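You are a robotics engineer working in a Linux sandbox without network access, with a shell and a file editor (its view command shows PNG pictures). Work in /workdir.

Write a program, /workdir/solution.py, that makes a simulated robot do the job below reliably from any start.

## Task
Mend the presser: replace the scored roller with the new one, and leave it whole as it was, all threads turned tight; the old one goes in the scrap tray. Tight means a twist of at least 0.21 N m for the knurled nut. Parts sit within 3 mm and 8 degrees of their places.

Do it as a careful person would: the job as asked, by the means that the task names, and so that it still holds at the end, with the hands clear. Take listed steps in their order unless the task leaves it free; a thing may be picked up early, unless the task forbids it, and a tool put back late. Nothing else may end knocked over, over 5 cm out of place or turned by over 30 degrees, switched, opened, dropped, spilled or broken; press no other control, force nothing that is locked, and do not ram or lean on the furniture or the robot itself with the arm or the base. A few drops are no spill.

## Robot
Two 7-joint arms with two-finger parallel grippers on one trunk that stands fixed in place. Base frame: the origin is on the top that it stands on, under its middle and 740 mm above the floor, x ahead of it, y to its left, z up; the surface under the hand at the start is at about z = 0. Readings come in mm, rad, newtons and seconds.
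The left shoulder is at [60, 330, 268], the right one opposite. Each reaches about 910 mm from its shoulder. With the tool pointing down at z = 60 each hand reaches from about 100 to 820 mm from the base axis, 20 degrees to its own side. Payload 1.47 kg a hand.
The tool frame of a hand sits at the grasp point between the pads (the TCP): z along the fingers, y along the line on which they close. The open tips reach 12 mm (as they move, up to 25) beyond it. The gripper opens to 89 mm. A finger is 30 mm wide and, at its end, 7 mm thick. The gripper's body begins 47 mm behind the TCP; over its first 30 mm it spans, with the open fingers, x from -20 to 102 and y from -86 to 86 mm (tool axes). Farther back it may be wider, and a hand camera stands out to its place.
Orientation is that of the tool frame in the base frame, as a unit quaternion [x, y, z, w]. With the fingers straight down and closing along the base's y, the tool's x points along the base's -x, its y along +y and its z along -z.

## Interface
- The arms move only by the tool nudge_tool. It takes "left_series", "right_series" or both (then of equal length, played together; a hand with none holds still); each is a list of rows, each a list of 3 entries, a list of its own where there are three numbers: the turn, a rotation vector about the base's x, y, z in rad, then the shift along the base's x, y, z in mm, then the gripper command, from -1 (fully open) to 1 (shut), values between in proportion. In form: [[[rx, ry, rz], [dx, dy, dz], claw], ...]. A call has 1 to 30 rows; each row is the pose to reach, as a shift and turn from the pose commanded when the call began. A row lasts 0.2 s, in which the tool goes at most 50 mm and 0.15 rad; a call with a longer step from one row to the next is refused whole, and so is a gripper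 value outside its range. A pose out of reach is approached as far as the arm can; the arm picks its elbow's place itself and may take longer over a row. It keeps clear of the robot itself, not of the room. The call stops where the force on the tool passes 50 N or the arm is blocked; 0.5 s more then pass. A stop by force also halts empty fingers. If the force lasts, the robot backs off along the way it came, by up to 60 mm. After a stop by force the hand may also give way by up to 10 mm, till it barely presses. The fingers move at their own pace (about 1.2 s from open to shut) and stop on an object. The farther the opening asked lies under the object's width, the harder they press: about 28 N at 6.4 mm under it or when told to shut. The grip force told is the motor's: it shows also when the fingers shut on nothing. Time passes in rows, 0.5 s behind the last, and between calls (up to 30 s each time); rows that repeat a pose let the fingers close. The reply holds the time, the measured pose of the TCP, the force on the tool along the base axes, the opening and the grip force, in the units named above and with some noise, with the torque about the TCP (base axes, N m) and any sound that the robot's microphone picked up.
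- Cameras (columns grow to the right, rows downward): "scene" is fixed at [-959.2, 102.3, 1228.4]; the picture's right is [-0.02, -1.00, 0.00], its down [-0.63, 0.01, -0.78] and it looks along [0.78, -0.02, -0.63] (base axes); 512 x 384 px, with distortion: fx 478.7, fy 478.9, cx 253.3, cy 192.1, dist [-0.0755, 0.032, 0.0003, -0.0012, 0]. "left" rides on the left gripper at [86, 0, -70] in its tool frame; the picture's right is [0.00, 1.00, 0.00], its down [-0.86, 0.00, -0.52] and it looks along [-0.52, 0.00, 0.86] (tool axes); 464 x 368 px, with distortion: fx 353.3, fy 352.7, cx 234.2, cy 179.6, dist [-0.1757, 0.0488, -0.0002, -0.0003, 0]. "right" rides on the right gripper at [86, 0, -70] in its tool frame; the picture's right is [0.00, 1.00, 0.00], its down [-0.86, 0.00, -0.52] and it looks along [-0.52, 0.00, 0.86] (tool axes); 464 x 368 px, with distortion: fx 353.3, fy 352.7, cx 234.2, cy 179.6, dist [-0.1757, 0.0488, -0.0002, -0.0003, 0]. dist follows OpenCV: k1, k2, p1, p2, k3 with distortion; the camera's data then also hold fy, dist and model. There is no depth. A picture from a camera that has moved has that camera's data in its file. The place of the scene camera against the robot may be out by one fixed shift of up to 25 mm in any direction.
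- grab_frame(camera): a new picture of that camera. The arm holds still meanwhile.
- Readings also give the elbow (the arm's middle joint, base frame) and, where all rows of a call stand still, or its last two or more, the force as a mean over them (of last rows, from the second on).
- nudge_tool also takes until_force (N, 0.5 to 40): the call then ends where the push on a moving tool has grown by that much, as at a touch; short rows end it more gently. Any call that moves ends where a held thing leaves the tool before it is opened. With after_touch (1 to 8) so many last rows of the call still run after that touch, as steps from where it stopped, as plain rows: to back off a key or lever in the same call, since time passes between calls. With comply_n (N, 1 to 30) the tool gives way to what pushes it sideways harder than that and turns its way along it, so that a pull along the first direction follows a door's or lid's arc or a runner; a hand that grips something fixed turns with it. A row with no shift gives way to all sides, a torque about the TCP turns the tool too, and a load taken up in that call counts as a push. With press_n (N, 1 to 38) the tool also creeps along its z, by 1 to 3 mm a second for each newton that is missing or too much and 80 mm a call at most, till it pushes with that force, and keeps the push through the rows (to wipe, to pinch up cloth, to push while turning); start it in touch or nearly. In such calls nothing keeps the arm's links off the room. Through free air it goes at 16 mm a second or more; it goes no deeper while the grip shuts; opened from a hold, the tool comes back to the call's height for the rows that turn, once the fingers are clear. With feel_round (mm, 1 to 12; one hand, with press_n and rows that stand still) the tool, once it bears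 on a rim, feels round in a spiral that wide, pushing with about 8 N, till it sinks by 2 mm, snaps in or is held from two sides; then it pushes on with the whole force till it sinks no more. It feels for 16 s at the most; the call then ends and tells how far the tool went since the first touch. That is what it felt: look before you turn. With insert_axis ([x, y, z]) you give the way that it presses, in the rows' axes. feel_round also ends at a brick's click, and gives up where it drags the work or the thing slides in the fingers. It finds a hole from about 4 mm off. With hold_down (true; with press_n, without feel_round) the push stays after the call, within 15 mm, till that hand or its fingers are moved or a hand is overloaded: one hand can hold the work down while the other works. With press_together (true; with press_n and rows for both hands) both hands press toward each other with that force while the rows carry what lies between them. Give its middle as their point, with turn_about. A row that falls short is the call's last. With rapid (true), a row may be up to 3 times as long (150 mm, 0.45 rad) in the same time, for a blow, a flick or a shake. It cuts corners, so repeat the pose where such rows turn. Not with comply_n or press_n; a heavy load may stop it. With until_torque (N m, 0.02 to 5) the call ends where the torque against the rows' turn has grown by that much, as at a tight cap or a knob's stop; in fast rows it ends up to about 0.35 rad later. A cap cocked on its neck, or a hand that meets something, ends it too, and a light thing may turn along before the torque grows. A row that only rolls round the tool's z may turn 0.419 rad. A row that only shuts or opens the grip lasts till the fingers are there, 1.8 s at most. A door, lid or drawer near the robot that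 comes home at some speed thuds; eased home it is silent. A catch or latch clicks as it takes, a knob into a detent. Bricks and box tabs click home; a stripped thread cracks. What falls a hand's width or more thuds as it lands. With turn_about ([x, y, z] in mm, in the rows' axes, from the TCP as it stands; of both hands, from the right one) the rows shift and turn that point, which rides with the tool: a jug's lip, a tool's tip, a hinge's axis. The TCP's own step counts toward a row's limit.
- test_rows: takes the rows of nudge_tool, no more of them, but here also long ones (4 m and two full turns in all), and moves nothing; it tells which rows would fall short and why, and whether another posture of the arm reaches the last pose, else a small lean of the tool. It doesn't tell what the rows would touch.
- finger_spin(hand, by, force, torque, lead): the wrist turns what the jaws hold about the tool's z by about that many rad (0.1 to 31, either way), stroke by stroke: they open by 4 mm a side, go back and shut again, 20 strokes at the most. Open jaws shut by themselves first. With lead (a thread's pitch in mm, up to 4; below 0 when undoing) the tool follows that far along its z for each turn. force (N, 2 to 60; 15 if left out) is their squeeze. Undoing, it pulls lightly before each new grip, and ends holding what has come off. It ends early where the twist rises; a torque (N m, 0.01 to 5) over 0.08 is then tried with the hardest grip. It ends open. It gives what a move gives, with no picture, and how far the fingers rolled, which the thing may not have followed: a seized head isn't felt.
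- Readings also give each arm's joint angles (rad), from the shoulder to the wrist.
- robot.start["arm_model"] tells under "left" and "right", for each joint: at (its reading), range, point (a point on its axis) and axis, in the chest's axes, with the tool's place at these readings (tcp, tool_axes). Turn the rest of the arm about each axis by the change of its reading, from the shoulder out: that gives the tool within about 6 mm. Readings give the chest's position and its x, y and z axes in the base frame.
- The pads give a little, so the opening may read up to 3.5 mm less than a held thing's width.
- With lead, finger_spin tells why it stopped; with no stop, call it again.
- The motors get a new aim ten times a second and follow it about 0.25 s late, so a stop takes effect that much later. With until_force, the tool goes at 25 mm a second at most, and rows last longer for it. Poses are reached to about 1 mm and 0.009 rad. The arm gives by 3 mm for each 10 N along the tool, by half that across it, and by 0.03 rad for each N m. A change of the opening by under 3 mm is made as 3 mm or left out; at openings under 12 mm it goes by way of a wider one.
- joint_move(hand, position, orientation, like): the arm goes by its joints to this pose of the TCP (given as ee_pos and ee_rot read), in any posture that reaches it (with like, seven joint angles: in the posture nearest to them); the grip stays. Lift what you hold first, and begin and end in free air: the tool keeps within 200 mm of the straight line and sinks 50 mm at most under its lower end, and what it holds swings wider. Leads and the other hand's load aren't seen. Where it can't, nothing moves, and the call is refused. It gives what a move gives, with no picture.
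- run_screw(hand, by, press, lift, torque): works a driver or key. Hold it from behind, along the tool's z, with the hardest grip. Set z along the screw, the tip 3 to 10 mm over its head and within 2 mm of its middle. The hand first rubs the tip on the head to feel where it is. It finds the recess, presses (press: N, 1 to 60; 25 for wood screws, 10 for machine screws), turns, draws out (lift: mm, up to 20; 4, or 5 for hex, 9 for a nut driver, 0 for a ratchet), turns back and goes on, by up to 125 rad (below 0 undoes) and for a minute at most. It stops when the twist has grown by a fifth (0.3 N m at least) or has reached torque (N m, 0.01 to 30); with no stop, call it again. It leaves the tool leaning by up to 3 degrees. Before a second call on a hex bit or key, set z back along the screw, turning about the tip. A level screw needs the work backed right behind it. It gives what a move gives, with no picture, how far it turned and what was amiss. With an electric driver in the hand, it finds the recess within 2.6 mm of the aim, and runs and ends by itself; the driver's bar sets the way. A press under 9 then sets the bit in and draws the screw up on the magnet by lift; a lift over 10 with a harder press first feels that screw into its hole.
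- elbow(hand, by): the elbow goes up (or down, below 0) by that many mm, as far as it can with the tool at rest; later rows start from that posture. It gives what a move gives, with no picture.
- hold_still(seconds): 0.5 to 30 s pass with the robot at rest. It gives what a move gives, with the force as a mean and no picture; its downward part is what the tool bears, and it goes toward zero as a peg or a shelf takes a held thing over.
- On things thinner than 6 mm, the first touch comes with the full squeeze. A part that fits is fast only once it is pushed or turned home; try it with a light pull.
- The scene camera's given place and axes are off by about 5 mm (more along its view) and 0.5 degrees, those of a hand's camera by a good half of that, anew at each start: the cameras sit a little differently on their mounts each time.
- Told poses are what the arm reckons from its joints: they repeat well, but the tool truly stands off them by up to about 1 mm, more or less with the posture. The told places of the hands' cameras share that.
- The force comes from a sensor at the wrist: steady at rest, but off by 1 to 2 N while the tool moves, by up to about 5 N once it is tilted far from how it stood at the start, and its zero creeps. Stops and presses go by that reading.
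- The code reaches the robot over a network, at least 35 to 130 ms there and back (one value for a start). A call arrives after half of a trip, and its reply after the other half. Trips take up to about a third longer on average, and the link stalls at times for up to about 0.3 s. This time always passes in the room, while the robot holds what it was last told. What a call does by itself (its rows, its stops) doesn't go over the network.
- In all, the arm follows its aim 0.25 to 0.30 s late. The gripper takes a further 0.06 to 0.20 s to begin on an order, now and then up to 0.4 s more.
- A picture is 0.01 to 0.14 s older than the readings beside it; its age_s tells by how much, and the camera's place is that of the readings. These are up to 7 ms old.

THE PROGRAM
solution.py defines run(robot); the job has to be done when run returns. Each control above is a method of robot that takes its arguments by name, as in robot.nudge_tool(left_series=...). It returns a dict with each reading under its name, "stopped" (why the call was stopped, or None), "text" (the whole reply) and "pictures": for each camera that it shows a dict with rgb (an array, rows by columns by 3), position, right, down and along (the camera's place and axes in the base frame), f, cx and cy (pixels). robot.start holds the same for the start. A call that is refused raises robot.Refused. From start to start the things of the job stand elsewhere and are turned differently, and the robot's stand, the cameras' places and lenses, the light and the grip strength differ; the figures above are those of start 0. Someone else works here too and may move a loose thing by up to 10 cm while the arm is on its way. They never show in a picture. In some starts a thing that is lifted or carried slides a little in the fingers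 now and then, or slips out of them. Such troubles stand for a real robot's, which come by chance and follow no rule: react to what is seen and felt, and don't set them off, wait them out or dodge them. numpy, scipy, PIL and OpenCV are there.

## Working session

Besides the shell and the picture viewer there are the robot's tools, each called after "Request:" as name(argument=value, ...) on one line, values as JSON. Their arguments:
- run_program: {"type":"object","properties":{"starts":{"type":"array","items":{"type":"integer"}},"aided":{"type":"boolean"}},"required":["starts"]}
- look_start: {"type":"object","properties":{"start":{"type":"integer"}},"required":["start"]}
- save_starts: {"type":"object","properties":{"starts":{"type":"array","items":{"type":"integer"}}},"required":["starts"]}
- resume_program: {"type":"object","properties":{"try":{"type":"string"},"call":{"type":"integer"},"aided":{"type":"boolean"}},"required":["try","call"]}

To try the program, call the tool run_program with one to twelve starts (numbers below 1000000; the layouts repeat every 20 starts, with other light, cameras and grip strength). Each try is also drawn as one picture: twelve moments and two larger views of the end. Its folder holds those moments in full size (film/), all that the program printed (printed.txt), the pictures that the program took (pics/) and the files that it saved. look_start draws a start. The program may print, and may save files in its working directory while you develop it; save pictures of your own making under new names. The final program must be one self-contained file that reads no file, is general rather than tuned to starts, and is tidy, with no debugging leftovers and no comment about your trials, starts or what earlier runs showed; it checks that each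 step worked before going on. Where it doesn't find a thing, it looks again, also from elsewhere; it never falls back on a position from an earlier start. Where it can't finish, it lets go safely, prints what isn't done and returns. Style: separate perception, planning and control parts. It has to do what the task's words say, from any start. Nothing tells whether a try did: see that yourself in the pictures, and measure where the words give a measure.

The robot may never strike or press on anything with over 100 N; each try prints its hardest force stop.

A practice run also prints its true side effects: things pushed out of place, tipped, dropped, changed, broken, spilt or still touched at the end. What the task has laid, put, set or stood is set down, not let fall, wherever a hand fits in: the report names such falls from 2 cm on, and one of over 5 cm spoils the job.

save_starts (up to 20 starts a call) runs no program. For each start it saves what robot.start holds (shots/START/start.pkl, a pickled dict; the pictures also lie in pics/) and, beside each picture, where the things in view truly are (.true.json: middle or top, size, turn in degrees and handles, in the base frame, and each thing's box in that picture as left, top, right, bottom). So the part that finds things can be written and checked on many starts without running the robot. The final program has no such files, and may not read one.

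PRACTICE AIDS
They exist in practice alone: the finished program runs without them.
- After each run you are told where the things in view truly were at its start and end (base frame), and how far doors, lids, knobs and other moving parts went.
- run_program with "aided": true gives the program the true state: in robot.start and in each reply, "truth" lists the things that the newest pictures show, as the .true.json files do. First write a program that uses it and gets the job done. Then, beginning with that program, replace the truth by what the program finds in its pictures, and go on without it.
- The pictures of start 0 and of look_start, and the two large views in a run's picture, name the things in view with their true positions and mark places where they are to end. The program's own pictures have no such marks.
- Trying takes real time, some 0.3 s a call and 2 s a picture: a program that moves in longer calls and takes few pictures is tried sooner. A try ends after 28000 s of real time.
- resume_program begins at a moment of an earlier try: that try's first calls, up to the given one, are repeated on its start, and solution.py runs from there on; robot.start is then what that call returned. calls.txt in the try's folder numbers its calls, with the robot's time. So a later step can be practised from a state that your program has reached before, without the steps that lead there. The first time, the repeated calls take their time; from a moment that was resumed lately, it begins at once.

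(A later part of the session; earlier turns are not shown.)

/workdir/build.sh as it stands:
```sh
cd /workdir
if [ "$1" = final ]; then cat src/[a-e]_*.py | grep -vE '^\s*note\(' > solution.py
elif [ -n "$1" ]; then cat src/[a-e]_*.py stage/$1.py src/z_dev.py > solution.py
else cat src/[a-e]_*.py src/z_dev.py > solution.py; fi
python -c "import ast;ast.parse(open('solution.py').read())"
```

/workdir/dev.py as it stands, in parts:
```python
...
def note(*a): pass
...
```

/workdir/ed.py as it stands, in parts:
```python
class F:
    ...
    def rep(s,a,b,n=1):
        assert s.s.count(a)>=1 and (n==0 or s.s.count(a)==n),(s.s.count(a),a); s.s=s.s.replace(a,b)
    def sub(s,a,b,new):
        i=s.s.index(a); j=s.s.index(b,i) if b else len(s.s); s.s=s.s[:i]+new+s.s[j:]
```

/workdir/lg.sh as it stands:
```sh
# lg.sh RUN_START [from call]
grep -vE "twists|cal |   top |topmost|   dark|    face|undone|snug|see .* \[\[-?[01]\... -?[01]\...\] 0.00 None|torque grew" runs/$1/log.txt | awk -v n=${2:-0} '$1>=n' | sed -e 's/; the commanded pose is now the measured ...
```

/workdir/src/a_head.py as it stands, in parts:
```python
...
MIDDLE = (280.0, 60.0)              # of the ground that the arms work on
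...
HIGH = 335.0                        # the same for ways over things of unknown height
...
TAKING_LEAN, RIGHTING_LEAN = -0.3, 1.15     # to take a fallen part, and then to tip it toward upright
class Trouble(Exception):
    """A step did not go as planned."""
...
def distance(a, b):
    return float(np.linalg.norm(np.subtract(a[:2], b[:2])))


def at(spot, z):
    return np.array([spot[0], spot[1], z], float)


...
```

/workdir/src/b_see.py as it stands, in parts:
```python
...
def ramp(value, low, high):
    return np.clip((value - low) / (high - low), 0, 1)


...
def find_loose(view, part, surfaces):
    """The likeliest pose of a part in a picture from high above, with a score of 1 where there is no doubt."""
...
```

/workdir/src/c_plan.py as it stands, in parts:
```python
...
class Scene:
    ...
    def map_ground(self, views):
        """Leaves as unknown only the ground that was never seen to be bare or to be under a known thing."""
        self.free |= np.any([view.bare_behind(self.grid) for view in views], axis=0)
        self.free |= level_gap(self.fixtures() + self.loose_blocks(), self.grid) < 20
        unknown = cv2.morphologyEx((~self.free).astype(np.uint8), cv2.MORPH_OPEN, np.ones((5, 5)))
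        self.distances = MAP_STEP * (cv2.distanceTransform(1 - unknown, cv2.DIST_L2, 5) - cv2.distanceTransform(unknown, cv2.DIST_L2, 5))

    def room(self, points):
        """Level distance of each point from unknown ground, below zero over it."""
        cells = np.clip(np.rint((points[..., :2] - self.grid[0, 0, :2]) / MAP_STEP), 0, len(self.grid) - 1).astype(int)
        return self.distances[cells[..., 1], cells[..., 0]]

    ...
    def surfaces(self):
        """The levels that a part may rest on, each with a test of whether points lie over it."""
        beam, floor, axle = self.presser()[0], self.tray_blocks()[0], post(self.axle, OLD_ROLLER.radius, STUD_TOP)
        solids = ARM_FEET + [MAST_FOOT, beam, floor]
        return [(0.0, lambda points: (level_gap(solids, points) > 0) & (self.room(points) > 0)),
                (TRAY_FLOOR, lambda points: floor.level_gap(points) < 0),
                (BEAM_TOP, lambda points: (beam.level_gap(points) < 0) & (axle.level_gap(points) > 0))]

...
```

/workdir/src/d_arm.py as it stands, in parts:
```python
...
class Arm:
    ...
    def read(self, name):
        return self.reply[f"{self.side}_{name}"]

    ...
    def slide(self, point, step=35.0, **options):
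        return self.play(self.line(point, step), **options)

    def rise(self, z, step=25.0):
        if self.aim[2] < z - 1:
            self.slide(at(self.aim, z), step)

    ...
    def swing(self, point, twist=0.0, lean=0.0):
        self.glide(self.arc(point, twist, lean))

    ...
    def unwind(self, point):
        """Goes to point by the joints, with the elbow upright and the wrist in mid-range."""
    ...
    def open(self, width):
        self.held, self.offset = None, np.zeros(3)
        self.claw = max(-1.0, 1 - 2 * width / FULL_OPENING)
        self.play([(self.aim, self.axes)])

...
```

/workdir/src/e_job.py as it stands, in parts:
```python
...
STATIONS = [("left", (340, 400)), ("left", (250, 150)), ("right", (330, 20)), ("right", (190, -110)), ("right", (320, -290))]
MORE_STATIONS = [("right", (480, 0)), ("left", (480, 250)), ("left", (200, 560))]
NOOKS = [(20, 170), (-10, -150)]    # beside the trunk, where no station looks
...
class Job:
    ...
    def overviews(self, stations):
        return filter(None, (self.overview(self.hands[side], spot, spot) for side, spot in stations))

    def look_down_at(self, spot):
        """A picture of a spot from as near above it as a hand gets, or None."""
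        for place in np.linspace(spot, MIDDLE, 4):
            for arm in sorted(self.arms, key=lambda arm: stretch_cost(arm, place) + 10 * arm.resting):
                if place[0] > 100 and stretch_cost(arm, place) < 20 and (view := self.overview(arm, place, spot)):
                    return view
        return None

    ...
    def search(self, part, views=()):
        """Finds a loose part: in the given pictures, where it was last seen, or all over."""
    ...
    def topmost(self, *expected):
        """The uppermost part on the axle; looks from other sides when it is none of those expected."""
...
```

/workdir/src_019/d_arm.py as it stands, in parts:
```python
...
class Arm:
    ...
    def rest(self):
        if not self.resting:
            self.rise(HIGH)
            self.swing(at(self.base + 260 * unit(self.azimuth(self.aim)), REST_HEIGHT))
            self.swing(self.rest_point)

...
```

```bash
cd /workdir && sed -n 1,300p src/e_job.py
```

```text
# ======================================================================================
# Control: the job
# ======================================================================================

STATIONS = [("left", (340, 400)), ("left", (250, 150)), ("right", (330, 20)), ("right", (190, -110)), ("right", (320, -290))]
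MORE_STATIONS = [("right", (480, 0)), ("left", (480, 250)), ("left", (200, 560))]
NOOKS = [(20, 170), (-10, -150)]    # beside the trunk, where no station looks
TWISTS = np.linspace(-2.1, 2.1, 13)
ATTEMPTS = 6


class Job:
    """The steps of the job. Each one may be begun again after a mishap."""

    def __init__(self, robot):
        self.robot = robot
        self.hands = {side: Arm(robot, side) for side in ("left", "right")}
        self.arms = list(self.hands.values())
        self.workers = []               # the arms that can work at the axle, the best one first
        self.scene = Scene()
        self.failures = []              # tries that did not give a good hold on a part, as (pose, stance)
        self.nut_level = NUT.seat       # of the nut's underside, as far as it has been turned

    def steps(self):
        return [("finding the presser, the tray and the new roller", self.get_ready),
                ("taking off the nut", self.remove_nut),
                ("taking off the washer", self.remove_washer),
                ("putting the scored roller in the scrap tray", self.scrap_old_roller),
                ("fitting the new roller", self.fit_roller),
                ("refitting the washer", self.fit_washer),
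                ("refitting and tightening the nut", self.fit_nut)]

    def report(self, trouble):
        note("TROUBLE", trouble)
        print(f"Trouble: {trouble}.")
        if isinstance(trouble, Lost):
            self.scene.last_seen[trouble.part] = trouble.place

    def attempt(self, step):
        """Does a step, clearing up and beginning it again when it goes wrong; tells whether it got done."""
        for _ in range(ATTEMPTS):
            try:
                step()
                return True
            except (Trouble, self.robot.Refused) as trouble:
                self.report(trouble)
                self.for_each_arm(self.empty_hand)
        return False

    def for_each_arm(self, action):
        for arm in self.arms:
            try:
                action(arm)
            except (Trouble, self.robot.Refused) as trouble:
                self.report(trouble)

    def empty_hand(self, arm):
        """Leaves a held part on the axle if it is caught there, else lays it down; ends high and open."""
        arm.reply = self.robot.hold_still(seconds=2)
        if arm.held and arm.read("grip_width") > 18:
            threaded = distance(arm.aim, self.scene.axle) < 15 and arm.aim[2] < arm.over_stud
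            if not threaded or not arm.slide(at(arm.aim, arm.over_stud), 4, until_force=12):
                try:
                    self.park(arm)
                except Trouble:
                    if arm.held:
                        arm.lower(arm.hang - 3)
        if arm.claw == 1:
            arm.open(max(NUT.opening, arm.read("grip_width") + 20))
        arm.get_clear()

    # ---- looking ---------------------------------------------------------------------

    def use(self, arm):
        for other in self.arms:
            if other is not arm:
                other.rest()
        return arm

    def worker(self):
        """The working arm that is already out, else the best one."""
        return self.use(min(self.workers, key=lambda arm: arm.resting))

    def overview(self, arm, place, spot):
        """A picture of a spot from high above place, or None if the arm does not get there."""
        away = np.subtract(place, spot)
        twist = wrap(np.arctan2(away[1], away[0]) - arm.azimuth(place)) if away.any() else 0.0
        tilt = np.arctan(np.linalg.norm(away) / (SURVEY_HEIGHT + 100))
        if abs(twist) > np.pi / 2:
            twist, tilt = wrap(twist + np.pi), -tilt
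        self.use(arm).get_clear(HIGH)
        way = arm.arc(at(place, SURVEY_HEIGHT), twist, CAMERA_DOWN_LEAN - tilt)
        if not arm.can_play(way):
            return None
        arm.glide(way)
        return arm.look()

    def overviews(self, stations):
        return filter(None, (self.overview(self.hands[side], spot, spot) for side, spot in stations))

    def look_down_at(self, spot):
        """A picture of a spot from as near above it as a hand gets, or None."""
        for place in np.linspace(spot, MIDDLE, 4):
            for arm in sorted(self.arms, key=lambda arm: stretch_cost(arm, place) + 10 * arm.resting):
                if place[0] > 100 and stretch_cost(arm, place) < 20 and (view := self.overview(arm, place, spot)):
                    return view
        return None

    def get_ready(self):
        scene = self.scene
        for arm in self.arms:
            arm.rise(REST_HEIGHT)
            arm.unwind(arm.rest_point)
        views = []
        for stations in (STATIONS, MORE_STATIONS):
            views += self.overviews(stations)
            presser, scene.tray = find_presser(views), find_tray(views)
            if presser and scene.tray:
                break
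        else:
            raise Trouble("the presser or the tray was not found")
        scene.axle, scene.beam_angle = presser
        self.search(NEW_ROLLER, views)
        for arm in self.arms:
            self.use(arm).rest()
            arm.twists = longest_run(TWISTS, [arm.reaches(at(scene.axle, NUT.seat + NUT.grip), t) for t in TWISTS])
            note("twists", arm.side, arm.twists)
        self.workers = sorted((arm for arm in self.arms if arm.stroke > 1.3),
                              key=lambda arm: (arm.stroke < 3, stretch_cost(arm, scene.axle)))
        if not self.workers:
            raise Trouble("no hand gets to the nut")
        for arm in reversed(self.workers):
            self.sight_axle(self.use(arm))

    def sight_axle(self, arm):
        """Looks at the stud from all round, which gives its place and the camera's mounting."""
        views, pixels, spot = [], [], self.scene.axle
        (low, high), middle = arm.twists, arm.mid_twist
        for z, twist in ((300, middle), (215, middle), (215, high), (185, high), (185, middle), (185, low), (215, low)):
            arm.swing(at(spot, z), twist)
            view = arm.look()
            stud = find_stud(view, spot, 18)
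            if stud is not None:
                views.append(view)
                pixels.append(view.project(at(stud, STUD_TOP)))
                spot = stud if len(views) == 1 else spot
        arm.rise(TRAVEL_HEIGHT)
        if len(views) < 4:
            raise Trouble("the nut was not seen on the presser")
        arm.axle, arm.mount = calibrate(views, pixels, spot)
        note('cal', arm.side, len(views), arm.axle, arm.mount[:3], np.degrees(arm.mount[3:]))
        self.scene.axle = arm.axle

    def search(self, part, views=()):
        """Finds a loose part: in the given pictures, where it was last seen, or all over."""
        scene = self.scene
        last = [scene.last_seen[part]] if part in scene.last_seen else []
        for view in filter(None, chain(views, map(self.look_down_at, last), self.overviews(STATIONS),
                                       map(self.look_down_at, NOOKS), self.overviews(MORE_STATIONS))):
            pose, score = find_loose(view, part, scene.surfaces())
            note("search", part.name, score, pose and (pose.spot, pose.level, pose.yaw))
            if score > 0.45 and pose.lying and distance(pose.spot, view.position) > 130:
                view = self.look_down_at(pose.spot) or view
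                pose, score = find_loose(view, part, scene.surfaces())
                note("closer", part.name, score, pose and (pose.spot, pose.level, pose.yaw))
            if score > 0.62:
                scene.loose[part] = pose
                scene.map_ground([*views, view])
                return
        raise Trouble(f"the {part.name} was not found")

    def topmost(self, *expected):
        """The uppermost part on the axle; looks from other sides when it is none of those expected."""
        arm = self.worker()
        for twist in (arm.mid_twist, arm.mid_twist + 0.4 * arm.stroke, arm.mid_twist - 0.4 * arm.stroke):
            self.travel(arm, arm.axle, twist)
            part = topmost_part(arm.look(), arm.axle, self.scene.beam_angle)
            note("topmost", part and part.name)
            if part in expected:
                self.scene.axle_bare = part is None
                return part
        raise Trouble(f"the axle shows {'the ' + part.name if part else 'no part'} uppermost")

    def sight_tray(self):
        """Looks down at the tray, following it if it has been moved; gives the picture and a stance over the tray."""
        for _ in range(4):
            centre = self.scene.tray[0]
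            stance = self.stance(Pose(OLD_ROLLER, centre, TRAY_FLOOR + 10), self.workers)
            arm, heading = stance.arm, stance.arm.azimuth(centre) + stance.twist
            arm.get_clear(HIGH)
            arm.swing(at(centre + (25 - 380 * stance.lean) * unit(heading), HIGH), stance.twist, stance.lean)
            view = arm.look()
            tray = find_tray([view], centre, 250)
            if tray and distance(tray[0], centre) < 20:
                self.scene.tray = tray
                return view, stance
            self.scene.tray = tray or find_tray(list(self.overviews(STATIONS))) or self.scene.tray
        raise Trouble("the tray was not found")

    # ---- taking and laying down ------------------------------------------------------

    def travel(self, arm, spot, twist, lean=0.0):
        """Goes over a spot, with a part as low as the way allows, and gently wherever the hand may meet something."""
        scene = self.scene
        way, higher = (scene.way(arm, spot, twist, lean, floor) for floor in (0, TRAVEL_HEIGHT))
        if arm.held and (scene.crowding(arm, way) > scene.crowding(arm, higher) + 50 or not arm.can_play(way)):
            way = higher
        note("way", arm.held.name, arm.aim, spot, [int(p[2]) for p, _ in way]) if arm.held else None
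        doubts = scene.doubtful(arm, way)
        note("  gently", doubts.sum(), len(doubts)) if doubts.any() else None
        for gently, stretch in groupby(zip(doubts, way), lambda pair: pair[0]):
            arm.glide([pose for _, pose in stretch], gently)

    def stance(self, pose, arms, preferred=()):
        """The stance best suited to take a part in that pose among those that can be reached and have not failed."""
        @cache
        def crowding(stance):
            arm, point = stance.arm, stance.point(pose)
            way = self.scene.way(arm, point, stance.twist, stance.lean)
            return self.scene.crowding(arm, way + arm.line(point, start=way[-1]))

        failed = [stance for other, stance in self.failures if other.matches(pose, 15)]
        costs = {(stance, leeway): cost - 2 * leeway - 40 * (stance.arm in preferred)
                 + 70 * sum(stance.likeness(other, pose.spot) for other in failed)
                 for stance, cost in rank_stances(self.scene, arms, pose).items() for leeway in (16, 3)}
        for stance, leeway in best_first(costs, lambda stance, leeway: 0.4 * crowding(stance)):
            self.use(stance.arm).get_clear()
            if stance.arm.reaches(stance.point(pose), stance.twist, stance.lean, leeway):
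                note("stance", pose.part.name, stance.arm.side, stance.twist, stance.lean, stance.hold.cost, costs[stance, leeway] + 32, crowding(stance), pose.spot, leeway)
                return stance
        raise Trouble(f"no hand gets to where the {pose.part.name} is needed")

    def pick_up(self, part, takers):
        """Takes a loose part, following it if it has been moved; gives the arm that holds it."""
        loose = self.scene.loose
        for _ in range(6):
            if part not in loose:
                self.search(part)
            pose = loose[part]
            stance = self.stance(pose, self.arms, takers)
            arm = stance.arm
            self.failures.append((pose, stance))
            arm.open(part.opening - stance.hold.narrower)
            self.travel(arm, stance.point(pose), stance.twist, stance.lean)
            arm.lower(min(TRAVEL_HEIGHT, pose.top + 220 + 330 * min(stance.lean, 0)) - 1)
            if self.close_in(stance, part) and arm.grasp(loose[part], stance.hold):
                del loose[part]
                if arm.holds_well:
                    self.failures.pop()
                arm.rise(arm.aim[2] + WAY_MARGIN, 8)
                return arm
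            if pose.lying and loose.get(part) is pose:
                del loose[part]
            arm.open(part.opening - stance.hold.narrower)
            arm.get_clear()
        raise Trouble(f"the {part.name} could not be picked up")

    def fetch(self, part, takers):
        """Gives one of those arms holding the part upright from straight above, by way of a better spot if need be."""
        for _ in range(7):
            arm = self.pick_up(part, takers)
            if arm in takers and arm.holds_well:
                return arm
            self.park(arm, takers[0])
        raise Trouble(f"the {part.name} could not be taken from straight above")

    def close_in(self, stance, part):
        """Comes down round a part in stages, looking before each; tells whether it got there."""
        scene, arm = self.scene, stance.arm
        top = scene.loose[part].top
        for stage, (z, leeway) in enumerate(((top + 60, 20), (top + 18, 8), (0, 4))):
            expected = scene.loose.pop(part)
            scene.last_seen[part] = expected.spot
            pose = find_again(arm.look(), expected, scene.surfaces())
            note("see", part.name, pose and (pose.spot - expected.spot, pose.level, pose.yaw, pose.upturned))
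            if pose or stage > 0:
                scene.loose[part] = pose or expected
            if not pose or not pose.matches(expected, leeway):
                return False
            point = stance.point(pose)
            arm.slide(at(point, arm.aim[2]))
            if arm.lower(max(z, point[2]), step=5):
                note("  touched", arm.tcp, point)
                return False
        return True

    def set_down(self, arm, level):
        """Lowers the held part till it stands on that level and lets go; tells whether it did."""
        part, rest, spot = arm.held, level + arm.hang, arm.aim[:2]
        arm.slide(at(spot, min(arm.aim[2], rest + 90)))
        touched = (arm.aim[2] > rest + 20 and arm.lower(rest + 12, 6, 5)) or arm.lower(rest - 6, 4, 2)
        note("down", part.name, touched, arm.tcp[2] - rest)
        if not touched or arm.tcp[2] > rest + (28 if part.height > 50 else 12):
            arm.rise(arm.aim[2] + WAY_MARGIN)
            return False
        arm.open(arm.release_opening)
        self.scene.last_seen[part] = spot
        if not arm.load_fallen:
```

```bash
cd /workdir && sed -n 300,600p src/e_job.py; cat src/z_dev.py; cat stage/drop.py; cat tl.sh
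```

```text
        if not arm.load_fallen:
            self.scene.loose[part] = Pose(part, spot, level)
        arm.rise(level + part.height + 40, 15)
        arm.get_clear()
        return True

    def park(self, arm, taker=None):
        """Lays the held part on a bare spot of the table, tipping it toward upright if it was taken in a way that allows it."""
        def hazard(spot, twist, lean):
            way = self.scene.way(arm, spot, twist, lean)
            heights = np.array([point[2] for point, _ in way])
            crowding = self.scene.crowding(arm, way + arm.line(at(spot, arm.hang_at(lean)), start=way[-1]))
            if arm.load_fallen and lean < RIGHTING_LEAN:
                crowding += self.scene.crowding(arm, self.scene.way(arm, spot, wrap(twist + arm.load_yaw), TAKING_LEAN))
            return 0.01 * (heights - heights.min()).sum() + (5 if lean == RIGHTING_LEAN else 0.4) * crowding

        part, costs, tried = arm.held, {}, []
        for lean in [arm.lean] + [RIGHTING_LEAN] * arm.load_rights:
            costs |= rank_parking(self.scene, arm, taker or self.workers[0], lean)
        for spot, twist, lean in best_first(costs, hazard):
            if all(distance(spot, other) > 50 for other in tried) and arm.reaches(at(spot, arm.hang_at(lean)), twist, lean, 12):
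                note("park", part.name, spot, twist, lean, costs[spot, twist, lean], hazard(spot, twist, lean))
                tried.append(spot)
                try:
                    self.travel(arm, spot, twist, lean)
                    if self.set_down(arm, 0):
                        return
                except Blocked:
                    if not arm.held:
                        raise
                    arm.get_clear()
        raise Trouble(f"no place was found for the {part.name}")

    def retrieve(self, part):
        """Finds a part that got away, and takes it to the table if it fell into the tray or onto the beam."""
        if part not in self.scene.loose:
            self.search(part)
        if self.scene.loose[part].level > 0:
            self.park(self.pick_up(part, self.workers))

    def lift_off(self, arm, part):
        """Takes the topmost loose part off the axle."""
        arm.open(part.opening)
        self.travel(arm, arm.axle, arm.mid_twist)
        arm.slide(at(arm.axle, 190))
        if arm.lower(part.seat + part.grip) and arm.tcp[2] > part.seat + part.grip + 4:
            raise Trouble(f"the hand met something above the {part.name}")
        if not arm.grasp(Pose(part, arm.axle, part.seat)):
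            raise Trouble(f"the {part.name} is not between the jaws")
        if arm.slide(at(arm.aim, arm.over_stud), 4, until_force=20):
            raise Trouble(f"the {part.name} stuck on the axle")

    # ---- taking the presser apart ----------------------------------------------------

    def approach_nut(self, twist):
        arm = self.use(self.workers[0])
        arm.open(NUT.opening)
        self.travel(arm, arm.axle, twist)
        arm.slide(at(arm.axle, 195))
        if arm.lower(self.nut_level + NUT.grip):
            raise Trouble("the hand met something above the nut")

    def regrip_nut(self, arm, twist):
        """Opens, turns back to that twist and takes the nut on the stud anew."""
        pose = Pose(NUT, arm.axle, self.nut_level)
        arm.open(NUT.opening - 6)
        arm.swing(pose.grip_point(), twist)
        if not arm.grasp(pose):
            raise Trouble("the nut is not between the jaws")
        arm.offset = np.zeros(3)

    def nut_holds(self, arm):
        """Pulls lightly at the nut; tells whether the thread kept it."""
        before = arm.aim
        holds = arm.slide(before + [0, 0, 9], 1.5, until_force=6)
        if holds:
            arm.slide(before)
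        return holds

    def unscrew_nut(self, arm):
        self.approach_nut(arm.twists[0])
        for _ in range(int(2.5 * THREAD_LENGTH / arm.climb)):
            self.regrip_nut(arm, arm.twists[0])
            arm.roll(arm.stroke, arm.climb + 0.5, 0.2)
            self.nut_level = min(self.nut_level + arm.climb, THREAD_MOUTH)
            if self.nut_level > THREAD_MOUTH - 3 and not self.nut_holds(arm):
                note("undone", self.nut_level)
                arm.rise(arm.over_stud, 6)
                return
        raise Trouble("the nut did not come off")

    def remove_nut(self):
        if self.topmost(NUT, WASHER) is NUT:
            self.unscrew_nut(self.workers[0])
            self.park(self.workers[0])
            self.topmost(WASHER)
        self.retrieve(NUT)

    def remove_washer(self):
        if self.topmost(WASHER, OLD_ROLLER) is WASHER:
            arm = self.use(self.workers[0])
            self.lift_off(arm, WASHER)
            self.park(arm)
            self.topmost(OLD_ROLLER)
        self.retrieve(WASHER)

    def scrap_old_roller(self):
        on_axle = self.topmost(OLD_ROLLER, None) is OLD_ROLLER
        view, stance = self.sight_tray()
        arm = stance.arm
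        if on_axle:
            self.lift_off(arm, OLD_ROLLER)
        elif tray_holds_roller(view, self.scene.tray):
            return
        else:
            self.fetch(OLD_ROLLER, [arm])
        self.travel(arm, self.scene.tray[0], stance.twist, stance.lean)
        if not self.set_down(arm, TRAY_FLOOR) or not tray_holds_roller(self.sight_tray()[0], self.scene.tray):
            raise Trouble("the scored roller is not in the tray")

    # ---- putting it together ---------------------------------------------------------

    def bring_to_axle(self, part):
        arm = self.fetch(part, self.workers)
        self.travel(arm, arm.axle, np.clip(arm.twist, arm.twists[0] + 0.35, arm.twists[1] - 0.35))
        return arm

    def measure_hold(self, arm):
        """Reads from a picture where the held washer's or nut's bore lies against the TCP."""
        part, view = arm.held, arm.look()
        z = arm.tcp[2] - arm.hang + part.height
        spot, score = find_face(view, part, z, arm.tcp, 15)
        spot, height, share = fit_face(view, part, z, spot)
        note("hold", score, height - z, share, (at(spot, z) - arm.tcp) @ arm.tool, arm.hang)
        if score > 0.5 and share > 0.4:
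            arm.offset = (at(spot, z) - arm.tcp) @ arm.tool * [1, 1, 0]

    def bore_offset(self, arm):
        return (arm.tcp + arm.tool @ arm.offset)[:2] - arm.axle

    def hover(self, arm, shift, underside):
        """Holds the part's bore that far beside the axle and lowers its underside to that height."""
        arm.slide(at(arm.axle + shift - (arm.axes @ arm.offset)[:2], arm.aim[2]))
        return arm.lower(underside + arm.hang, 4, 5)

    def leave_on_axle(self, arm):
        arm.open(arm.release_opening)
        arm.rise(200, 15)
        arm.rise(TRAVEL_HEIGHT)

    def fit_roller(self):
        if self.topmost(None, NEW_ROLLER) is NEW_ROLLER:
            return
        arm = self.bring_to_axle(NEW_ROLLER)
        search = HoleSearch(1.2, 1.0)
        for _ in range(20):
            if arm.has_slid:
                raise Trouble("the new roller slid in the fingers")
            if not self.hover(arm, search.best(), STUD_TOP + 5):
                arm.lower(NEW_ROLLER.seat + arm.hang - 2, 4, 3)
            note("roller", arm.underside, self.bore_offset(arm), arm.tcp)
            if arm.underside < 115:
                break
            search.missed(self.bore_offset(arm))
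            arm.rise(max(arm.aim[2], STUD_TOP + arm.hang) + 8)
        else:
            raise Trouble("the new roller did not go onto the axle")
        if arm.tcp[2] + PALM > STUD_TOP + 2:
            arm.lower(NEW_ROLLER.seat + arm.hang - 2, 9, 2)
            note("pushed", arm.underside)
        arm.slide(arm.aim + [0, 0, 1.5])
        self.leave_on_axle(arm)
        self.topmost(NEW_ROLLER)

    def fit_washer(self):
        if self.topmost(NEW_ROLLER, WASHER) is WASHER:
            return
        arm = self.bring_to_axle(WASHER)
        self.hover(arm, 0, STUD_TOP + 12)
        search = HoleSearch(0.6, 0.4)
        for _ in range(20):
            self.measure_hold(arm)
            self.hover(arm, search.best(), STUD_TOP + 3)
            arm.lower(WASHER.seat + arm.hang - 3, 3, 1.5)
            note("washer", arm.underside, self.bore_offset(arm))
            if arm.underside < STUD_TOP - 10:
                break
            search.missed(self.bore_offset(arm))
            arm.rise(arm.aim[2] + 5)
        else:
            raise Trouble("the washer did not go onto the stud")
        self.leave_on_axle(arm)
        self.topmost(WASHER)

    def start_nut(self, arm):
        """Sets the held nut on the stud and turns it till the thread has caught."""
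        self.travel(arm, arm.axle, arm.twists[1])
        for _ in range(6):
            arm.swing(at(arm.axle, arm.aim[2]), arm.twists[1])
            self.hover(arm, 0, STUD_TOP + 12)
            self.measure_hold(arm)
            self.hover(arm, 0, STUD_TOP + 3)
            arm.lower(THREAD_MOUTH + arm.hang - 3, 3, 1)
            note("nut", arm.underside, self.bore_offset(arm))
            if arm.underside > THREAD_MOUTH + 2.5:
                arm.play([(arm.aim, arm.axes)] * 3, press_n=8, feel_round=4)
                note("felt", arm.underside, self.bore_offset(arm), arm.reply["stopped"])
            arm.roll(-arm.stroke, 0, 0.15, press_n=4)
            note("turned", arm.underside, self.bore_offset(arm), arm.read("wrist_force"), arm.read("ft_torque"))
            if self.nut_holds(arm):
                self.nut_level = THREAD_MOUTH - arm.climb
                return
            arm.rise(STUD_TOP + 20 + arm.hang)
        raise Trouble("the nut did not catch on its thread")

    def screw_nut_down(self, arm):
        """Turns the nut on, stroke by stroke, till it meets the washer."""
        for _ in range(int(2 * THREAD_LENGTH / arm.climb)):
            self.regrip_nut(arm, arm.twists[1])
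            drop = min(arm.climb, self.nut_level - NUT.seat)
            self.nut_level -= drop
            if arm.roll(-arm.stroke, -drop, 0.14 if self.nut_level > NUT.seat + 0.5 else 0.08, until_torque=0.18):
                note("snug", self.nut_level, arm.twist, arm.read("ft_torque"))
                self.nut_level = NUT.seat
                return
        raise Trouble("the nut did not meet the washer")

    def tighten_nut(self, arm):
        """Turns on in small steps, reading the twist after each; gives the greatest twist."""
        arm.open(NUT.opening - 6)
        idle, greatest = arm.read("ft_torque")[2], 0.0
        self.regrip_nut(arm, arm.twists[1])
        for _ in range(int(min(arm.stroke, 1.6) / 0.03)):
            arm.roll(-0.03)
            greatest = max(greatest, arm.read("ft_torque")[2] - idle)
            if greatest > TORQUE_AIM:
                break
        note("tight", greatest, idle, _)
        return greatest

    def fit_nut(self):
        if self.topmost(WASHER, NUT) is NUT:
            arm = self.workers[0]
            self.approach_nut(arm.twists[1])
            self.regrip_nut(arm, arm.twists[1])
            arm.roll(-arm.stroke, 0, 0.08, press_n=4, until_torque=0.18)
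            self.nut_level = max(NUT.seat, self.nut_level - arm.climb)
        else:
            arm = self.fetch(NUT, self.workers)
            self.start_nut(arm)
        for _ in range(3):
            self.screw_nut_down(arm)
            twist = self.tighten_nut(arm)
            if twist > TORQUE_LEAST:
                break
        else:
            raise Trouble("the nut did not get tight")
        self.leave_on_axle(arm)
        if find_stud(arm.look(), arm.axle, 3) is None:
            self.topmost(NUT)
        print(f"The nut is tightened with {twist:.2f} N m.")


def run(robot):
    job = Job(robot)
    steps = job.steps()
    while steps:
        note("STEP", steps[0][0])
        if not job.attempt(steps[0][1]):
            print("Not done: " + "; ".join(name for name, _ in steps) + ".")
            break
        steps.pop(0)
    job.for_each_arm(Arm.rest)


# ---- development only ----
import pickle, sys, traceback
LOG = []; SHOTS = []; STATE = dict(clock=0, step='', n=0, things={})
def fmt(x):
    if isinstance(x, (float, np.floating)): return '%.2f' % x
    if isinstance(x, (np.ndarray, list, tuple)): return '[' + ' '.join(fmt(y) for y in x) + ']'
    return str(x)
def note(*a):
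    if a[0] == 'STEP': STATE['step'] = a[1]
    LOG.append('%d %.0fs ' % (STATE['n'], STATE['clock']) + ' '.join(fmt(x) for x in a))
class Spy:
    def __init__(s, robot): s.r = robot; s.start = robot.start; s.Refused = robot.Refused
    def __getattr__(s, name):
        def call(**kw):
            o = getattr(s.r, name)(**kw); STATE['n'] += 1; STATE['clock'] = o.get('clock', STATE['clock'])
            side = kw.get('hand') or kw.get('camera') or ('left' if 'left_series' in kw else 'right')
            odd = [l for l in o['text'].split('\n') if any(k in l for k in ('leant', 'sound', 'heard', 'microphone', 'out of reach', 'fall short', 'slid', 'slip'))]
            if name == 'test_rows': odd = []; STATE['fails'] = STATE.get('fails', 0) + ('fall short' in o['text'])
            f = sys._getframe(1).f_locals.get('self')
            if isinstance(f, Arm) and name in ('nudge_tool', 'hold_still'):
                side = f.side; w = o[side + '_grip_width']
                if f.held and STATE.get('w') and abs(w - STATE['w']) > (1.9 if f.held is NUT else 0.9): note('  ! width', STATE['w'], '->', w, f.held.name, o[side + '_ee_pos'])
                STATE["w"] = w if f.claw == 1 else None
            if (o.get('stopped') and 'as was asked' not in o['stopped']) or odd or name == 'finger_spin':
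                note('  >', name, side, o.get('stopped'), odd[:2], o.get(side + '_ee_pos'), o.get(side + '_grip_width'), o.get('fingers rolled', ''))
            if name == 'grab_frame':
                d = dict(o['pictures'][side]); f = sys._getframe(2); arm = sys._getframe(1).f_locals['self']
                d.update(side=side, n=STATE['n'], step=STATE['step'], fn=f.f_code.co_name, truth=o.get('truth'), pos=arm.tcp, rot=arm.read('ee_rot'), w=arm.read('grip_width'),
                         mount=arm.mount, tint=arm.table_tint, held=arm.held and arm.held.name, hang=arm.held and arm.hang, axle=arm.axle, q=arm.read('joint angles'))
                d['rgb'] = cv2.imencode('.png', d['rgb'])[1]; SHOTS.append(d)
                for t in o.get('truth') or []:
                    if 'centre' not in t: continue
                    old = STATE['things'].get(t['name']); mine = d['held'] and d['held'].replace('new ', '') == t['name']
                    if mine: note('    in hand', t['name'], np.round((np.array(t['centre']) - d['pos']) @ Rotation.from_quat(d['rot']).as_matrix(), 1), 'tilt', t['tilt'], 'w', d['w'])
                    elif old and (np.abs(np.subtract(old['centre'], t['centre'])).max() > 2 or abs(old['tilt'] - t['tilt']) > 3): note('    now', t['name'], t['centre'], 'tilt', t['tilt'], 'was', old['centre'])
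                    STATE['things'][t['name']] = t
            return o
        return call
real_run = run
def run(robot):
    try: real_run(Spy(robot))
    except BaseException: print(traceback.format_exc()[-1500:])
    finally:
        open('log.txt', 'w').write('\n'.join(LOG) + '\n'); pickle.dump(SHOTS, open('shots.pkl', 'wb'))

def run(robot):
    """dev: lets the nut or another part fall in random ways and has it fetched again"""
    job = Job(robot); rng = np.random.default_rng(int(abs(robot.start['left_ee_pos'][0] * 10 + robot.start['right_ee_pos'][1] * 1000)) + SEED)
    job.attempt(job.get_ready); scene = job.scene
    if PART is NUT: job.attempt(job.remove_nut)
    for k in range(ROUNDS):
        note('STEP', 'round %d' % k); got = []
        if not job.attempt(lambda: got.append(job.fetch(PART, job.workers))): print('round', k, 'FAILED'); break
        arm = got[-1]; t = [t for t in arm.robot.grab_frame.__call__ and [arm.look()] and SHOTS[-1]['truth'] if t['name'] == PART.name.replace('new ', '')]
        print('round', k, 'tilt in hand', [x['tilt'] for x in t])
        if k == ROUNDS - 1: job.park(arm); print('all rounds done'); break
        try:
            for _ in range(400):
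                spot = scene.axle + rng.uniform(-200, 200, 2); lean = rng.choice([1.3, 1.4]); twist = rng.uniform(-2, 2); z = rng.uniform(60, 130)
                if scene.room(spot) < 110 or level_gap(scene.fixtures() + scene.loose_blocks(), spot) < 55: continue
                if stance_costs(scene, arm, PART, at(spot, z), np.array([twist]), lean, PART.opening)[0] < 60 and scene.crowding(arm, (w := scene.way(arm, spot, twist, lean)) + arm.line(at(spot, z), start=w[-1])) == 0 and arm.reaches(at(spot, z), twist, lean, 10): break
            else: print('no place'); job.park(arm); continue
            note('LAY', spot, twist, lean, z, np.degrees(arm.azimuth(spot) + twist))
            job.travel(arm, spot, twist, lean); arm.slide(at(spot, z)); arm.open(88); arm.get_clear()
            scene.last_seen[PART] = spot
        except Trouble as t:
            job.report(t); job.for_each_arm(job.empty_hand)
    job.for_each_arm(Arm.rest)
SEED, PART, ROUNDS = 0, NUT, 5
# tl.sh RUN_START [from] [to] : short log of recoveries
sh lg.sh $1 ${2:-0} 400 | awk -v n=${3:-99999} '$1<=n' | grep -v -E "confirm|see .* \[\[-?[0-2]\.[0-9]+ -?[0-2]\.[0-9]+\]| hold |in hand|now leaflet|TROUBLE the (left|right) arm|grasp new roller 5[5-7]" | sed -E 's/\(the readings are from after the stop\)//; s/stopped in row/row/; s/the force on the tool passed its limit at//; s/the arm was blocked \(forearm on something outside\)/blocked/; s/new roller/NR/; s/([0-9]{2,})\.[0-9]{2}/\1/g; s/ hand out of reach, approached as far as the arm can//; s/\(1 is at the shoulder\)//; s/ was \[.*//' | cut -c1-170
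```

```bash
cd /workdir && cp -r src src_030 && cat > /tmp/p1.py <<'EOF'
from ed import F
with F('b_see') as f:
    f.rep("layer = ramp(-view.blueness, 0.05, 0.25) * ramp", "layer = ramp(-view.blueness, 0.15, 0.45) * ramp")
with F('c_plan') as f:
    f.rep("LEANS = (0.0, -0.17, 0.17, -0.3, 0.35, -0.45, 0.5)", "LEANS = (0.0, -0.17, 0.17, -0.3, 0.35, -0.45, 0.5, -0.6, 0.7, 0.9)")
    f.rep("""    return np.where((gaps > (-8 if lean < RIGHTING_LEAN else 12)) & (stretch < 40) & (np.abs(twists) < 2.7), costs, np.inf)""",
"""    least_gap, most_stretch = (-8, 110) if lean < RIGHTING_LEAN else (12, 40)
    return np.where((gaps > least_gap) & (stretch < most_stretch) & (np.abs(twists) < 2.7), costs, np.inf)""")
with F('d_arm') as f:
    f.sub('''        """Rises to z, stepping aside''', '''    def unwind''', '''        """Rises to z, stepping aside where the robot's own body is in the way, and rights a flipped wrist or a strayed elbow."""
        for _ in range(4):
            try:
                self.rise(z)
                break
            except Blocked:
                aside = np.subtract(MIDDLE, self.aim[:2])
                self.slide(self.aim + at(25 * aside / np.linalg.norm(aside), 0), 5, until_force=8)
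        else:
            self.unwind(self.rest_point)
        angles = self.read("joint angles")
        if np.cos(angles[4]) < 0 and angles[5] < 0:
            note("  flipped", self.side, angles)
            self.swing(at(self.aim, HIGH), self.twist, self.lean)
            self.unwind(self.rest_point)
        elif abs(np.sin(angles[1]) * np.sin(angles[2])) > 0.35:
            self.reply = self.robot.elbow(hand=self.side, by=200)
            note("  elbow", self.side, angles, self.read("joint angles"), self.tcp - self.aim)

''')
with F('e_job') as f:
    f.sub('''    def search(self''', '''    def topmost(self''', '''    def search(self, part, views=()):
        """Finds a loose part: in the given pictures, where it was last seen, or all over."""
        scene, best, best_score = self.scene, None, 0.48
        last = [scene.last_seen[part]] if part in scene.last_seen else []
        for view in filter(None, chain(views, map(self.look_down_at, last), self.overviews(STATIONS),
                                       map(self.look_down_at, NOOKS), self.overviews(MORE_STATIONS))):
            pose, score = find_loose(view, part, scene.surfaces())
            note("search", part.name, score, pose and (pose.spot, pose.level, pose.yaw))
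            if score > 0.45 and pose.lying and distance(pose.spot, view.position) > 130:
                view = self.look_down_at(pose.spot) or view
                pose, score = find_loose(view, part, scene.surfaces())
                note("closer", part.name, score, pose and (pose.spot, pose.level, pose.yaw))
            if score > best_score:
                best, best_score = (pose, view), score
            if score > 0.62:
                break
        if not best:
            raise Trouble(f"the {part.name} was not found")
        scene.loose[part], view = best
        scene.map_ground([*views, view])

''')
EOF
python /tmp/p1.py 2>&1 || PYTHONPATH=. python /tmp/p1.py; grep -n "flipped" src/d_arm.py; cat ed.py
```

```text
266:        """Rises to z, stepping aside where the robot's own body is in the way, and rights a flipped wrist or a strayed elbow."""
278:            note("  flipped", self.side, angles)
class F:
    def __init__(s,n): s.p=f'/workdir/src/{n}.py'; s.s=open(s.p).read()
    def __enter__(s): return s
    def __exit__(s,e,*a):
        if not e: open(s.p,'w').write(s.s)
    def rep(s,a,b,n=1):
        assert s.s.count(a)>=1 and (n==0 or s.s.count(a)==n),(s.s.count(a),a); s.s=s.s.replace(a,b)
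    def sub(s,a,b,new):
        i=s.s.index(a); j=s.s.index(b,i) if b else len(s.s); s.s=s.s[:i]+new+s.s[j:]
```

```bash
cd /workdir && cat > /tmp/p2.py <<'EOF'
from ed import F
with F('d_arm') as f:
    f.rep("            self.swing(at(self.aim, HIGH), self.twist, self.lean)\n", "            self.rise(HIGH)\n")
s=open('stage/drop.py').read()
s=s.replace("rng.uniform(-200, 200, 2); lean = rng.choice([1.3, 1.4]); twist = rng.uniform(-2, 2); z = rng.uniform(60, 130)","rng.uniform(-230, 230, 2); lean = rng.choice([1.15, 1.3]); twist = rng.uniform(-2, 2); z = rng.uniform(70, 150)")
s=s.replace("range(400)","range(3000)").replace("scene.room(spot) < 110","scene.room(spot) < 90")
open('stage/drop.py','w').write(s)
EOF
PYTHONPATH=. python /tmp/p2.py && sh build.sh drop && tail -5 stage/drop.py
```

```text
            scene.last_seen[PART] = spot
        except Trouble as t:
            job.report(t); job.for_each_arm(job.empty_hand)
    job.for_each_arm(Arm.rest)
SEED, PART, ROUNDS = 0, NUT, 5
```

Request:
run_program(starts=[60,67,72,73,66,62], aided=true)

```text
start 60: the program ran to its end; ended at 450 s after 252 calls; force stops 0; side effects: none; picture: runs/031_start60/film.png
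truly, at the start (base frame, mm): roller middle [239.0, -132.0, 35.0], turned 88.0 degrees; retaining washer middle [259.0, 81.0, 131.0], turned -135.0 degrees; knurled nut middle [259.0, 81.0, 144.0], turned -135.0 degrees; scored roller middle [259.0, 81.0, 91.0], turned -135.0 degrees; scrap top [363.0, 221.0, 4.0], turned -151.0 degrees; scrap tray middle [363.0, 221.0, 20.0], turned -151.0 degrees
truly, at the end (base frame, mm): roller middle [239.0, -132.0, 35.0], turned 88.0 degrees; retaining washer middle [259.0, 81.0, 131.0], turned -135.0 degrees; knurled nut middle [633.0, -38.0, 9.0], turned 102.0 degrees; scored roller middle [259.0, 81.0, 91.0], turned -135.0 degrees; scrap top [363.0, 221.0, 4.0], turned -151.0 degrees
round 0 tilt in hand [0]
Trouble: the knurled nut slipped from the hand.
Trouble: no hand gets to where the knurled nut is needed.
Trouble: no hand gets to where the knurled nut is needed.
Trouble: no hand gets to where the knurled nut is needed.
Trouble: no hand gets to where the knurled nut is needed.
Trouble: no hand gets to where the knurled nut is needed.
round 1 FAILED

start 67: the program ran to its end; ended at 1030 s after 607 calls; force stops 0; side effects: none; picture: runs/031_start67/film.png
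truly, at the start (base frame, mm): roller middle [58.0, -144.0, 35.0], turned 129.0 degrees; retaining washer middle [188.0, 10.0, 131.0], turned -135.0 degrees; knurled nut middle [188.0, 10.0, 144.0], turned -135.0 degrees; scored roller middle [188.0, 10.0, 91.0], turned -135.0 degrees; scrap top [354.0, 105.0, 4.0], turned -95.0 degrees; scrap tray middle [354.0, 105.0, 20.0], turned -95.0 degrees; leaflet middle [642.0, 58.0, 133.0], turned -135.0 degrees
truly, at the end (base frame, mm): roller middle [58.0, -144.0, 35.0], turned 129.0 degrees; retaining washer middle [188.0, 10.0, 131.0], turned -135.0 degrees; knurled nut middle [218.0, 100.0, 9.0], turned -93.0 degrees; scored roller middle [188.0, 10.0, 91.0], turned -135.0 degrees; scrap top [355.0, 105.0, 4.0], turned -95.0 degrees
round 0 tilt in hand [0]
Trouble: the right arm stopped: stopped in row 15 (right hand): the arm was blocked (forearm on something outside); the commanded pose is now the measured one.
Trouble: the right arm stopped: stopped in row 7 (right hand): the arm was blocked (forearm on something outside); the commanded pose is now the measured one.
round 1 tilt in hand [0]
no place
round 2 tilt in hand [0]
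Trouble: the knurled nut could not be picked up.
round 3 tilt in hand [1]
round 4 tilt in hand [0]
all rounds done

start 72: the program ran to its end; ended at 599 s after 376 calls; force stops 0; side effects: none; picture: runs/031_start72/film.png
truly, at the start (base frame, mm): roller middle [177.0, -65.0, 35.0], turned 35.0 degrees; retaining washer middle [176.0, 190.0, 131.0], turned -90.0 degrees; knurled nut middle [176.0, 190.0, 144.0], turned -90.0 degrees; scored roller middle [176.0, 190.0, 91.0], turned -90.0 degrees; leaflet middle [486.0, 501.0, 133.0], turned -89.0 degrees; scrap tray middle [256.0, 486.0, 20.0], turned -65.0 degrees
truly, at the end (base frame, mm): roller middle [177.0, -65.0, 35.0], turned 35.0 degrees; retaining washer middle [176.0, 190.0, 131.0], turned -90.0 degrees; knurled nut middle [327.0, -110.0, 9.0], turned -8.0 degrees; scored roller middle [176.0, 190.0, 91.0], turned -90.0 degrees; scrap top [256.0, 486.0, 4.0], turned -65.0 degrees; scrap tray middle [256.0, 486.0, 20.0], turned -65.0 degrees
round 0 tilt in hand [0]
round 1 tilt in hand [0]
round 2 tilt in hand [0]
round 3 tilt in hand [0]
round 4 tilt in hand [0]
all rounds done

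start 73: the program ran to its end; ended at 1550 s after 952 calls; force stops 0; side effects: none; picture: runs/031_start73/film.png
truly, at the start (base frame, mm): roller middle [151.0, 34.0, 35.0], turned -78.0 degrees; retaining washer middle [330.0, 151.0, 131.0], turned -135.0 degrees; knurled nut middle [330.0, 151.0, 144.0], turned -135.0 degrees; scored roller middle [330.0, 151.0, 91.0], turned -135.0 degrees; scrap top [433.0, 312.0, 4.0], turned -102.0 degrees; scrap tray middle [433.0, 312.0, 20.0], turned -102.0 degrees
truly, at the end (base frame, mm): 
round 0 tilt in hand [0]
round 1 tilt in hand [0]
round 2 tilt in hand [0]
Trouble: the knurled nut could not be picked up.
Trouble: the knurled nut could not be picked up.
Trouble: the knurled nut could not be picked up.
Trouble: the knurled nut could not be picked up.
Trouble: the right hand met something on its way.
Trouble: the right hand met something on its way.
round 3 FAILED

start 66: the program ran to its end; ended at 588 s after 353 calls; force stops 0; side effects: none; picture: runs/031_start66/film.png
truly, at the start (base frame, mm): roller middle [103.0, -132.0, 35.0], turned -146.0 degrees; retaining washer middle [188.0, 10.0, 131.0], turned -135.0 degrees; knurled nut middle [188.0, 10.0, 144.0], turned -135.0 degrees; scored roller middle [188.0, 10.0, 91.0], turned -135.0 degrees; scrap top [323.0, 117.0, 4.0], turned -166.0 degrees; leaflet middle [574.0, 40.0, 133.0], turned -135.0 degrees; scrap tray middle [323.0, 117.0, 20.0], turned -166.0 degrees
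truly, at the end (base frame, mm): roller middle [103.0, -132.0, 35.0], turned -146.0 degrees; retaining washer middle [188.0, 10.0, 131.0], turned -135.0 degrees; knurled nut middle [159.0, 130.0, 9.0], turned 3.0 degrees; scored roller middle [188.0, 10.0, 91.0], turned -135.0 degrees; scrap top [323.0, 117.0, 4.0], turned -166.0 degrees
round 0 tilt in hand [0]
round 1 tilt in hand [0]
Trouble: the left arm stopped: stopped in row 13 (left hand): the arm was blocked (hand on something outside); the commanded pose is now the measured one.
round 2 tilt in hand [0]
round 3 tilt in hand [0]
no place
round 4 tilt in hand [0]
all rounds done

start 62: the program ran to its end; ended at 661 s after 427 calls; force stops 0; side effects: none; picture: runs/031_start62/film.png
truly, at the start (base frame, mm): roller middle [147.0, -152.0, 35.0], turned 127.0 degrees; retaining washer middle [188.0, 10.0, 131.0], turned -135.0 degrees; knurled nut middle [188.0, 10.0, 144.0], turned -135.0 degrees; scored roller middle [188.0, 10.0, 91.0], turned -135.0 degrees; scrap top [214.0, 188.0, 4.0], turned -149.0 degrees; leaflet middle [555.0, 41.0, 133.0], turned -146.0 degrees; scrap tray middle [214.0, 188.0, 20.0], turned -149.0 degrees
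truly, at the end (base frame, mm): roller middle [147.0, -152.0, 35.0], turned 127.0 degrees; retaining washer middle [188.0, 10.0, 131.0], turned -135.0 degrees; knurled nut middle [338.0, -260.0, 9.0], turned 86.0 degrees; scored roller middle [188.0, 10.0, 91.0], turned -135.0 degrees; scrap top [214.0, 188.0, 4.0], turned -149.0 degrees
round 0 tilt in hand [0]
Trouble: the knurled nut slipped from the hand.
round 1 tilt in hand [0]
Trouble: the knurled nut slipped from the hand.
round 2 tilt in hand [0]
Trouble: the knurled nut slipped from the hand.
round 3 tilt in hand [0]
Trouble: the knurled nut slipped from the hand.
round 4 tilt in hand [0]
all rounds done
```

```bash
cd /workdir && sh tl.sh 031_start60 100 | head -40; echo; sh tl.sh 031_start73 100 | awk '/round 2/{p=1} p' | head -70
```

```text
157 269s park nut [168 -9.25] -0.52 0.00 22 16
158 269s way nut [258 80 186] [168 -9.25] [200 200 200 200 200 200 200 200 200 200 200 196 191 191 157 157 157 139 139 139 113 113 113 113]
162 282s down nut True -0.23
168 290s     now nut [168 -10 9.00] tilt 0
168 290s STEP round 0
169 290s stance nut left -0.79 0.00 0.00 -36 0.00 [168 -9.23] 16
190 317s LAY [451 -120] 1.00 1.30 128 8.05
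191 317s way nut [167 -10 44] [451 -120] [69 95 121 121 121 122 122 122 121 121 121 120 120 119 119 118 118 117 110 94 100 105 105]
194 326s   > left None [heard: thud] [452 -120 129] 88 
195 327s   flipped left [1.34 0.86 -0.06 1.43 1.73 -1.27 -0.90]
197 334s STEP round 1
201 338s     now nut [594 -53 9.00] tilt 180
201 338s search nut 1.00 [[595 -52] 0.00 None]
202 338s stance nut right -2.62 -0.30 0.00 36 0.00 [595 -52] 16
203 343s   gently 13 26
208 361s     boss 0.85 0.64 200 0.85
211 364s stance nut right -2.62 -0.30 0.00 -38 0.00 [594 -52] 16
212 365s   gently 7 7
216 379s     boss 0.78 0.67 200 -0.85
220 384s     boss 0.72 0.45 152 -0.73
224 389s     boss 0.60 0.29 126 -0.55
229 394s park nut [468 -129] 0.52 1.15 31 39
230 394s way nut [593 -53 44] [468 -129] [78 111 145 178 212 245 279 312 312 277 263 263 257 252 247 242 236 231 196 161 126 91 56 50 49 49 48 46 45 44 43 43 43 43 39]
230 394s   gently 18 35
231 398s   ! width 31 -> 0.00 nut [593 -53 78]
231 398s   > right row 2 (right hand): the held thing left the tool [] [593 -53 78] 0.00 
231 398s TROUBLE the nut slipped from the hand
240 416s     now nut [633 -38 9.00] tilt 0
240 416s search nut 1.00 [[634 -36] 0.00 None]
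240 416s TROUBLE no hand gets to where the nut is needed
242 423s TROUBLE no hand gets to where the nut is needed
244 429s TROUBLE no hand gets to where the nut is needed
246 434s TROUBLE no hand gets to where the nut is needed
248 440s TROUBLE no hand gets to where the nut is needed

231 365s STEP round 2
236 371s     now nut [208 -65 15] tilt 90
236 371s search nut 0.79 [[205 -65] 0.00 2.35]
239 379s stance nut right 1.25 0.00 0.00 -47 0.00 [205 -65] 16
248 396s     boss 0.21 0.73 183 0.54
252 400s     boss 0.17 0.60 149 0.66
255 405s   grasp nut 31
257 406s park nut [269 0.77] 1.05 1.15 17 5.97
258 406s way nut [198 -57 44] [269 0.77] [69 95 120 122 122 123 123 123 122 122 120 119 117]
262 418s down nut True 0.72
266 423s   > elbow right None [right: row 1] [269 0.80 234] 54 
266 423s   elbow right [1.52 -0.47 -0.98 2.61 0.99 0.96 -2.15] [1.26 -0.33 -0.76 2.59 1.10 1.10 -2.22] [0.34 0.05 -0.30]
271 428s     now nut [269 3.00 9.00] tilt 0
271 428s search nut 1.00 [[269 3.55] 0.00 None]
274 436s stance nut left 0.00 0.00 0.00 -39 0.00 [269 3.55] 16
295 464s LAY [482 -67] 0.64 1.30 139 -6.42
296 464s way nut [269 1.95 44] [482 -67] [69 94 119 119 117 82 63 63 76 84 86 88 89 93 101 101]
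299 472s   > left None [heard: thud] [482 -67 139] 87 
300 473s STEP round 3
305 478s     now nut [493 79 14] tilt 158
305 478s search nut 1.00 [[494 80] 0.00 None]
306 478s stance nut left -1.57 0.00 0.00 100 0.00 [494 80] 16
307 482s   gently 5 14
317 500s see nut None
320 503s stance nut left -2.09 0.00 0.00 127 0.00 [495 80] 16
321 505s   gently 3 7
331 519s see nut None
334 522s stance nut left -1.57 0.00 0.00 156 0.00 [495 80] 16
335 524s   gently 4 7
345 538s see nut None
348 541s stance nut left -1.05 0.00 15 161 0.00 [495 81] 16
349 543s   gently 7 7
358 559s see nut None
361 562s stance nut left -2.09 0.00 15 197 0.00 [495 81] 16
362 563s   gently 7 11
372 580s see nut None
379 591s stance nut right 0.79 0.00 0.00 215 0.00 [495 80] 16
380 592s   gently 12 27
392 623s     boss 0.82 0.75 173 0.85
394 626s TROUBLE the nut could not be picked up
400 639s stance nut left 1.83 -0.30 0.00 98 0.00 [494 77] 16
401 640s   gently 5 21
406 656s     boss 0.87 0.88 202 -0.85
410 661s     boss 0.63 0.49 154 -0.73
414 666s     boss 0.51 0.46 132 -0.53
414 666s see nut [[-1.50 -5.82] 0.00 None True]
423 677s stance nut right 0.52 -0.30 0.00 200 0.00 [492 72] 16
424 678s   gently 13 28
431 704s     boss 0.94 0.93 205 -0.87
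431 704s see nut [[1.33 6.20] 0.00 None True]
435 709s     boss 0.68 0.46 159 -0.74
439 714s     boss 0.53 0.47 135 -0.56
439 714s see nut [[-1.61 -4.42] 0.00 None True]
442 719s   > right None [right: row 3 (row 3: the arm is stretched; short by 18.0 mm and 0.0 rad)] [492 78 292] 54 
444 722s   > right None [right: row 2 (row 2: the arm is stretched; short by 6.0 mm and 0.0 rad)] [466 75 329] 54 
449 730s stance nut left -2.09 0.00 0.00 141 0.00 [492 74] 16
450 730s   gently 1 26
456 740s see nut [[3.65 6.05] 0.00 None True]
461 750s see nut None
464 753s stance nut left -1.83 0.00 0.00 156 0.00 [495 80] 16
474 767s see nut None
481 778s stance nut right -2.62 0.17 0.00 209 0.00 [495 81] 16
482 779s   gently 9 27
494 808s see nut None
503 820s stance nut left -1.83 0.00 15 214 5.35 [495 81] 16
504 822s   gently 2 24
515 841s see nut None
518 846s   > elbow left None [left: row 1] [496 81 235] 41 
518 846s   elbow left [2.42 -0.47 -1.70 1.87 -0.49 1.25 -1.48] [3.08 -0.13 -2.53 1.90 -0.08 1.15 -1.78] [0.45 0.15 0.20]
518 846s TROUBLE the nut could not be picked up
```

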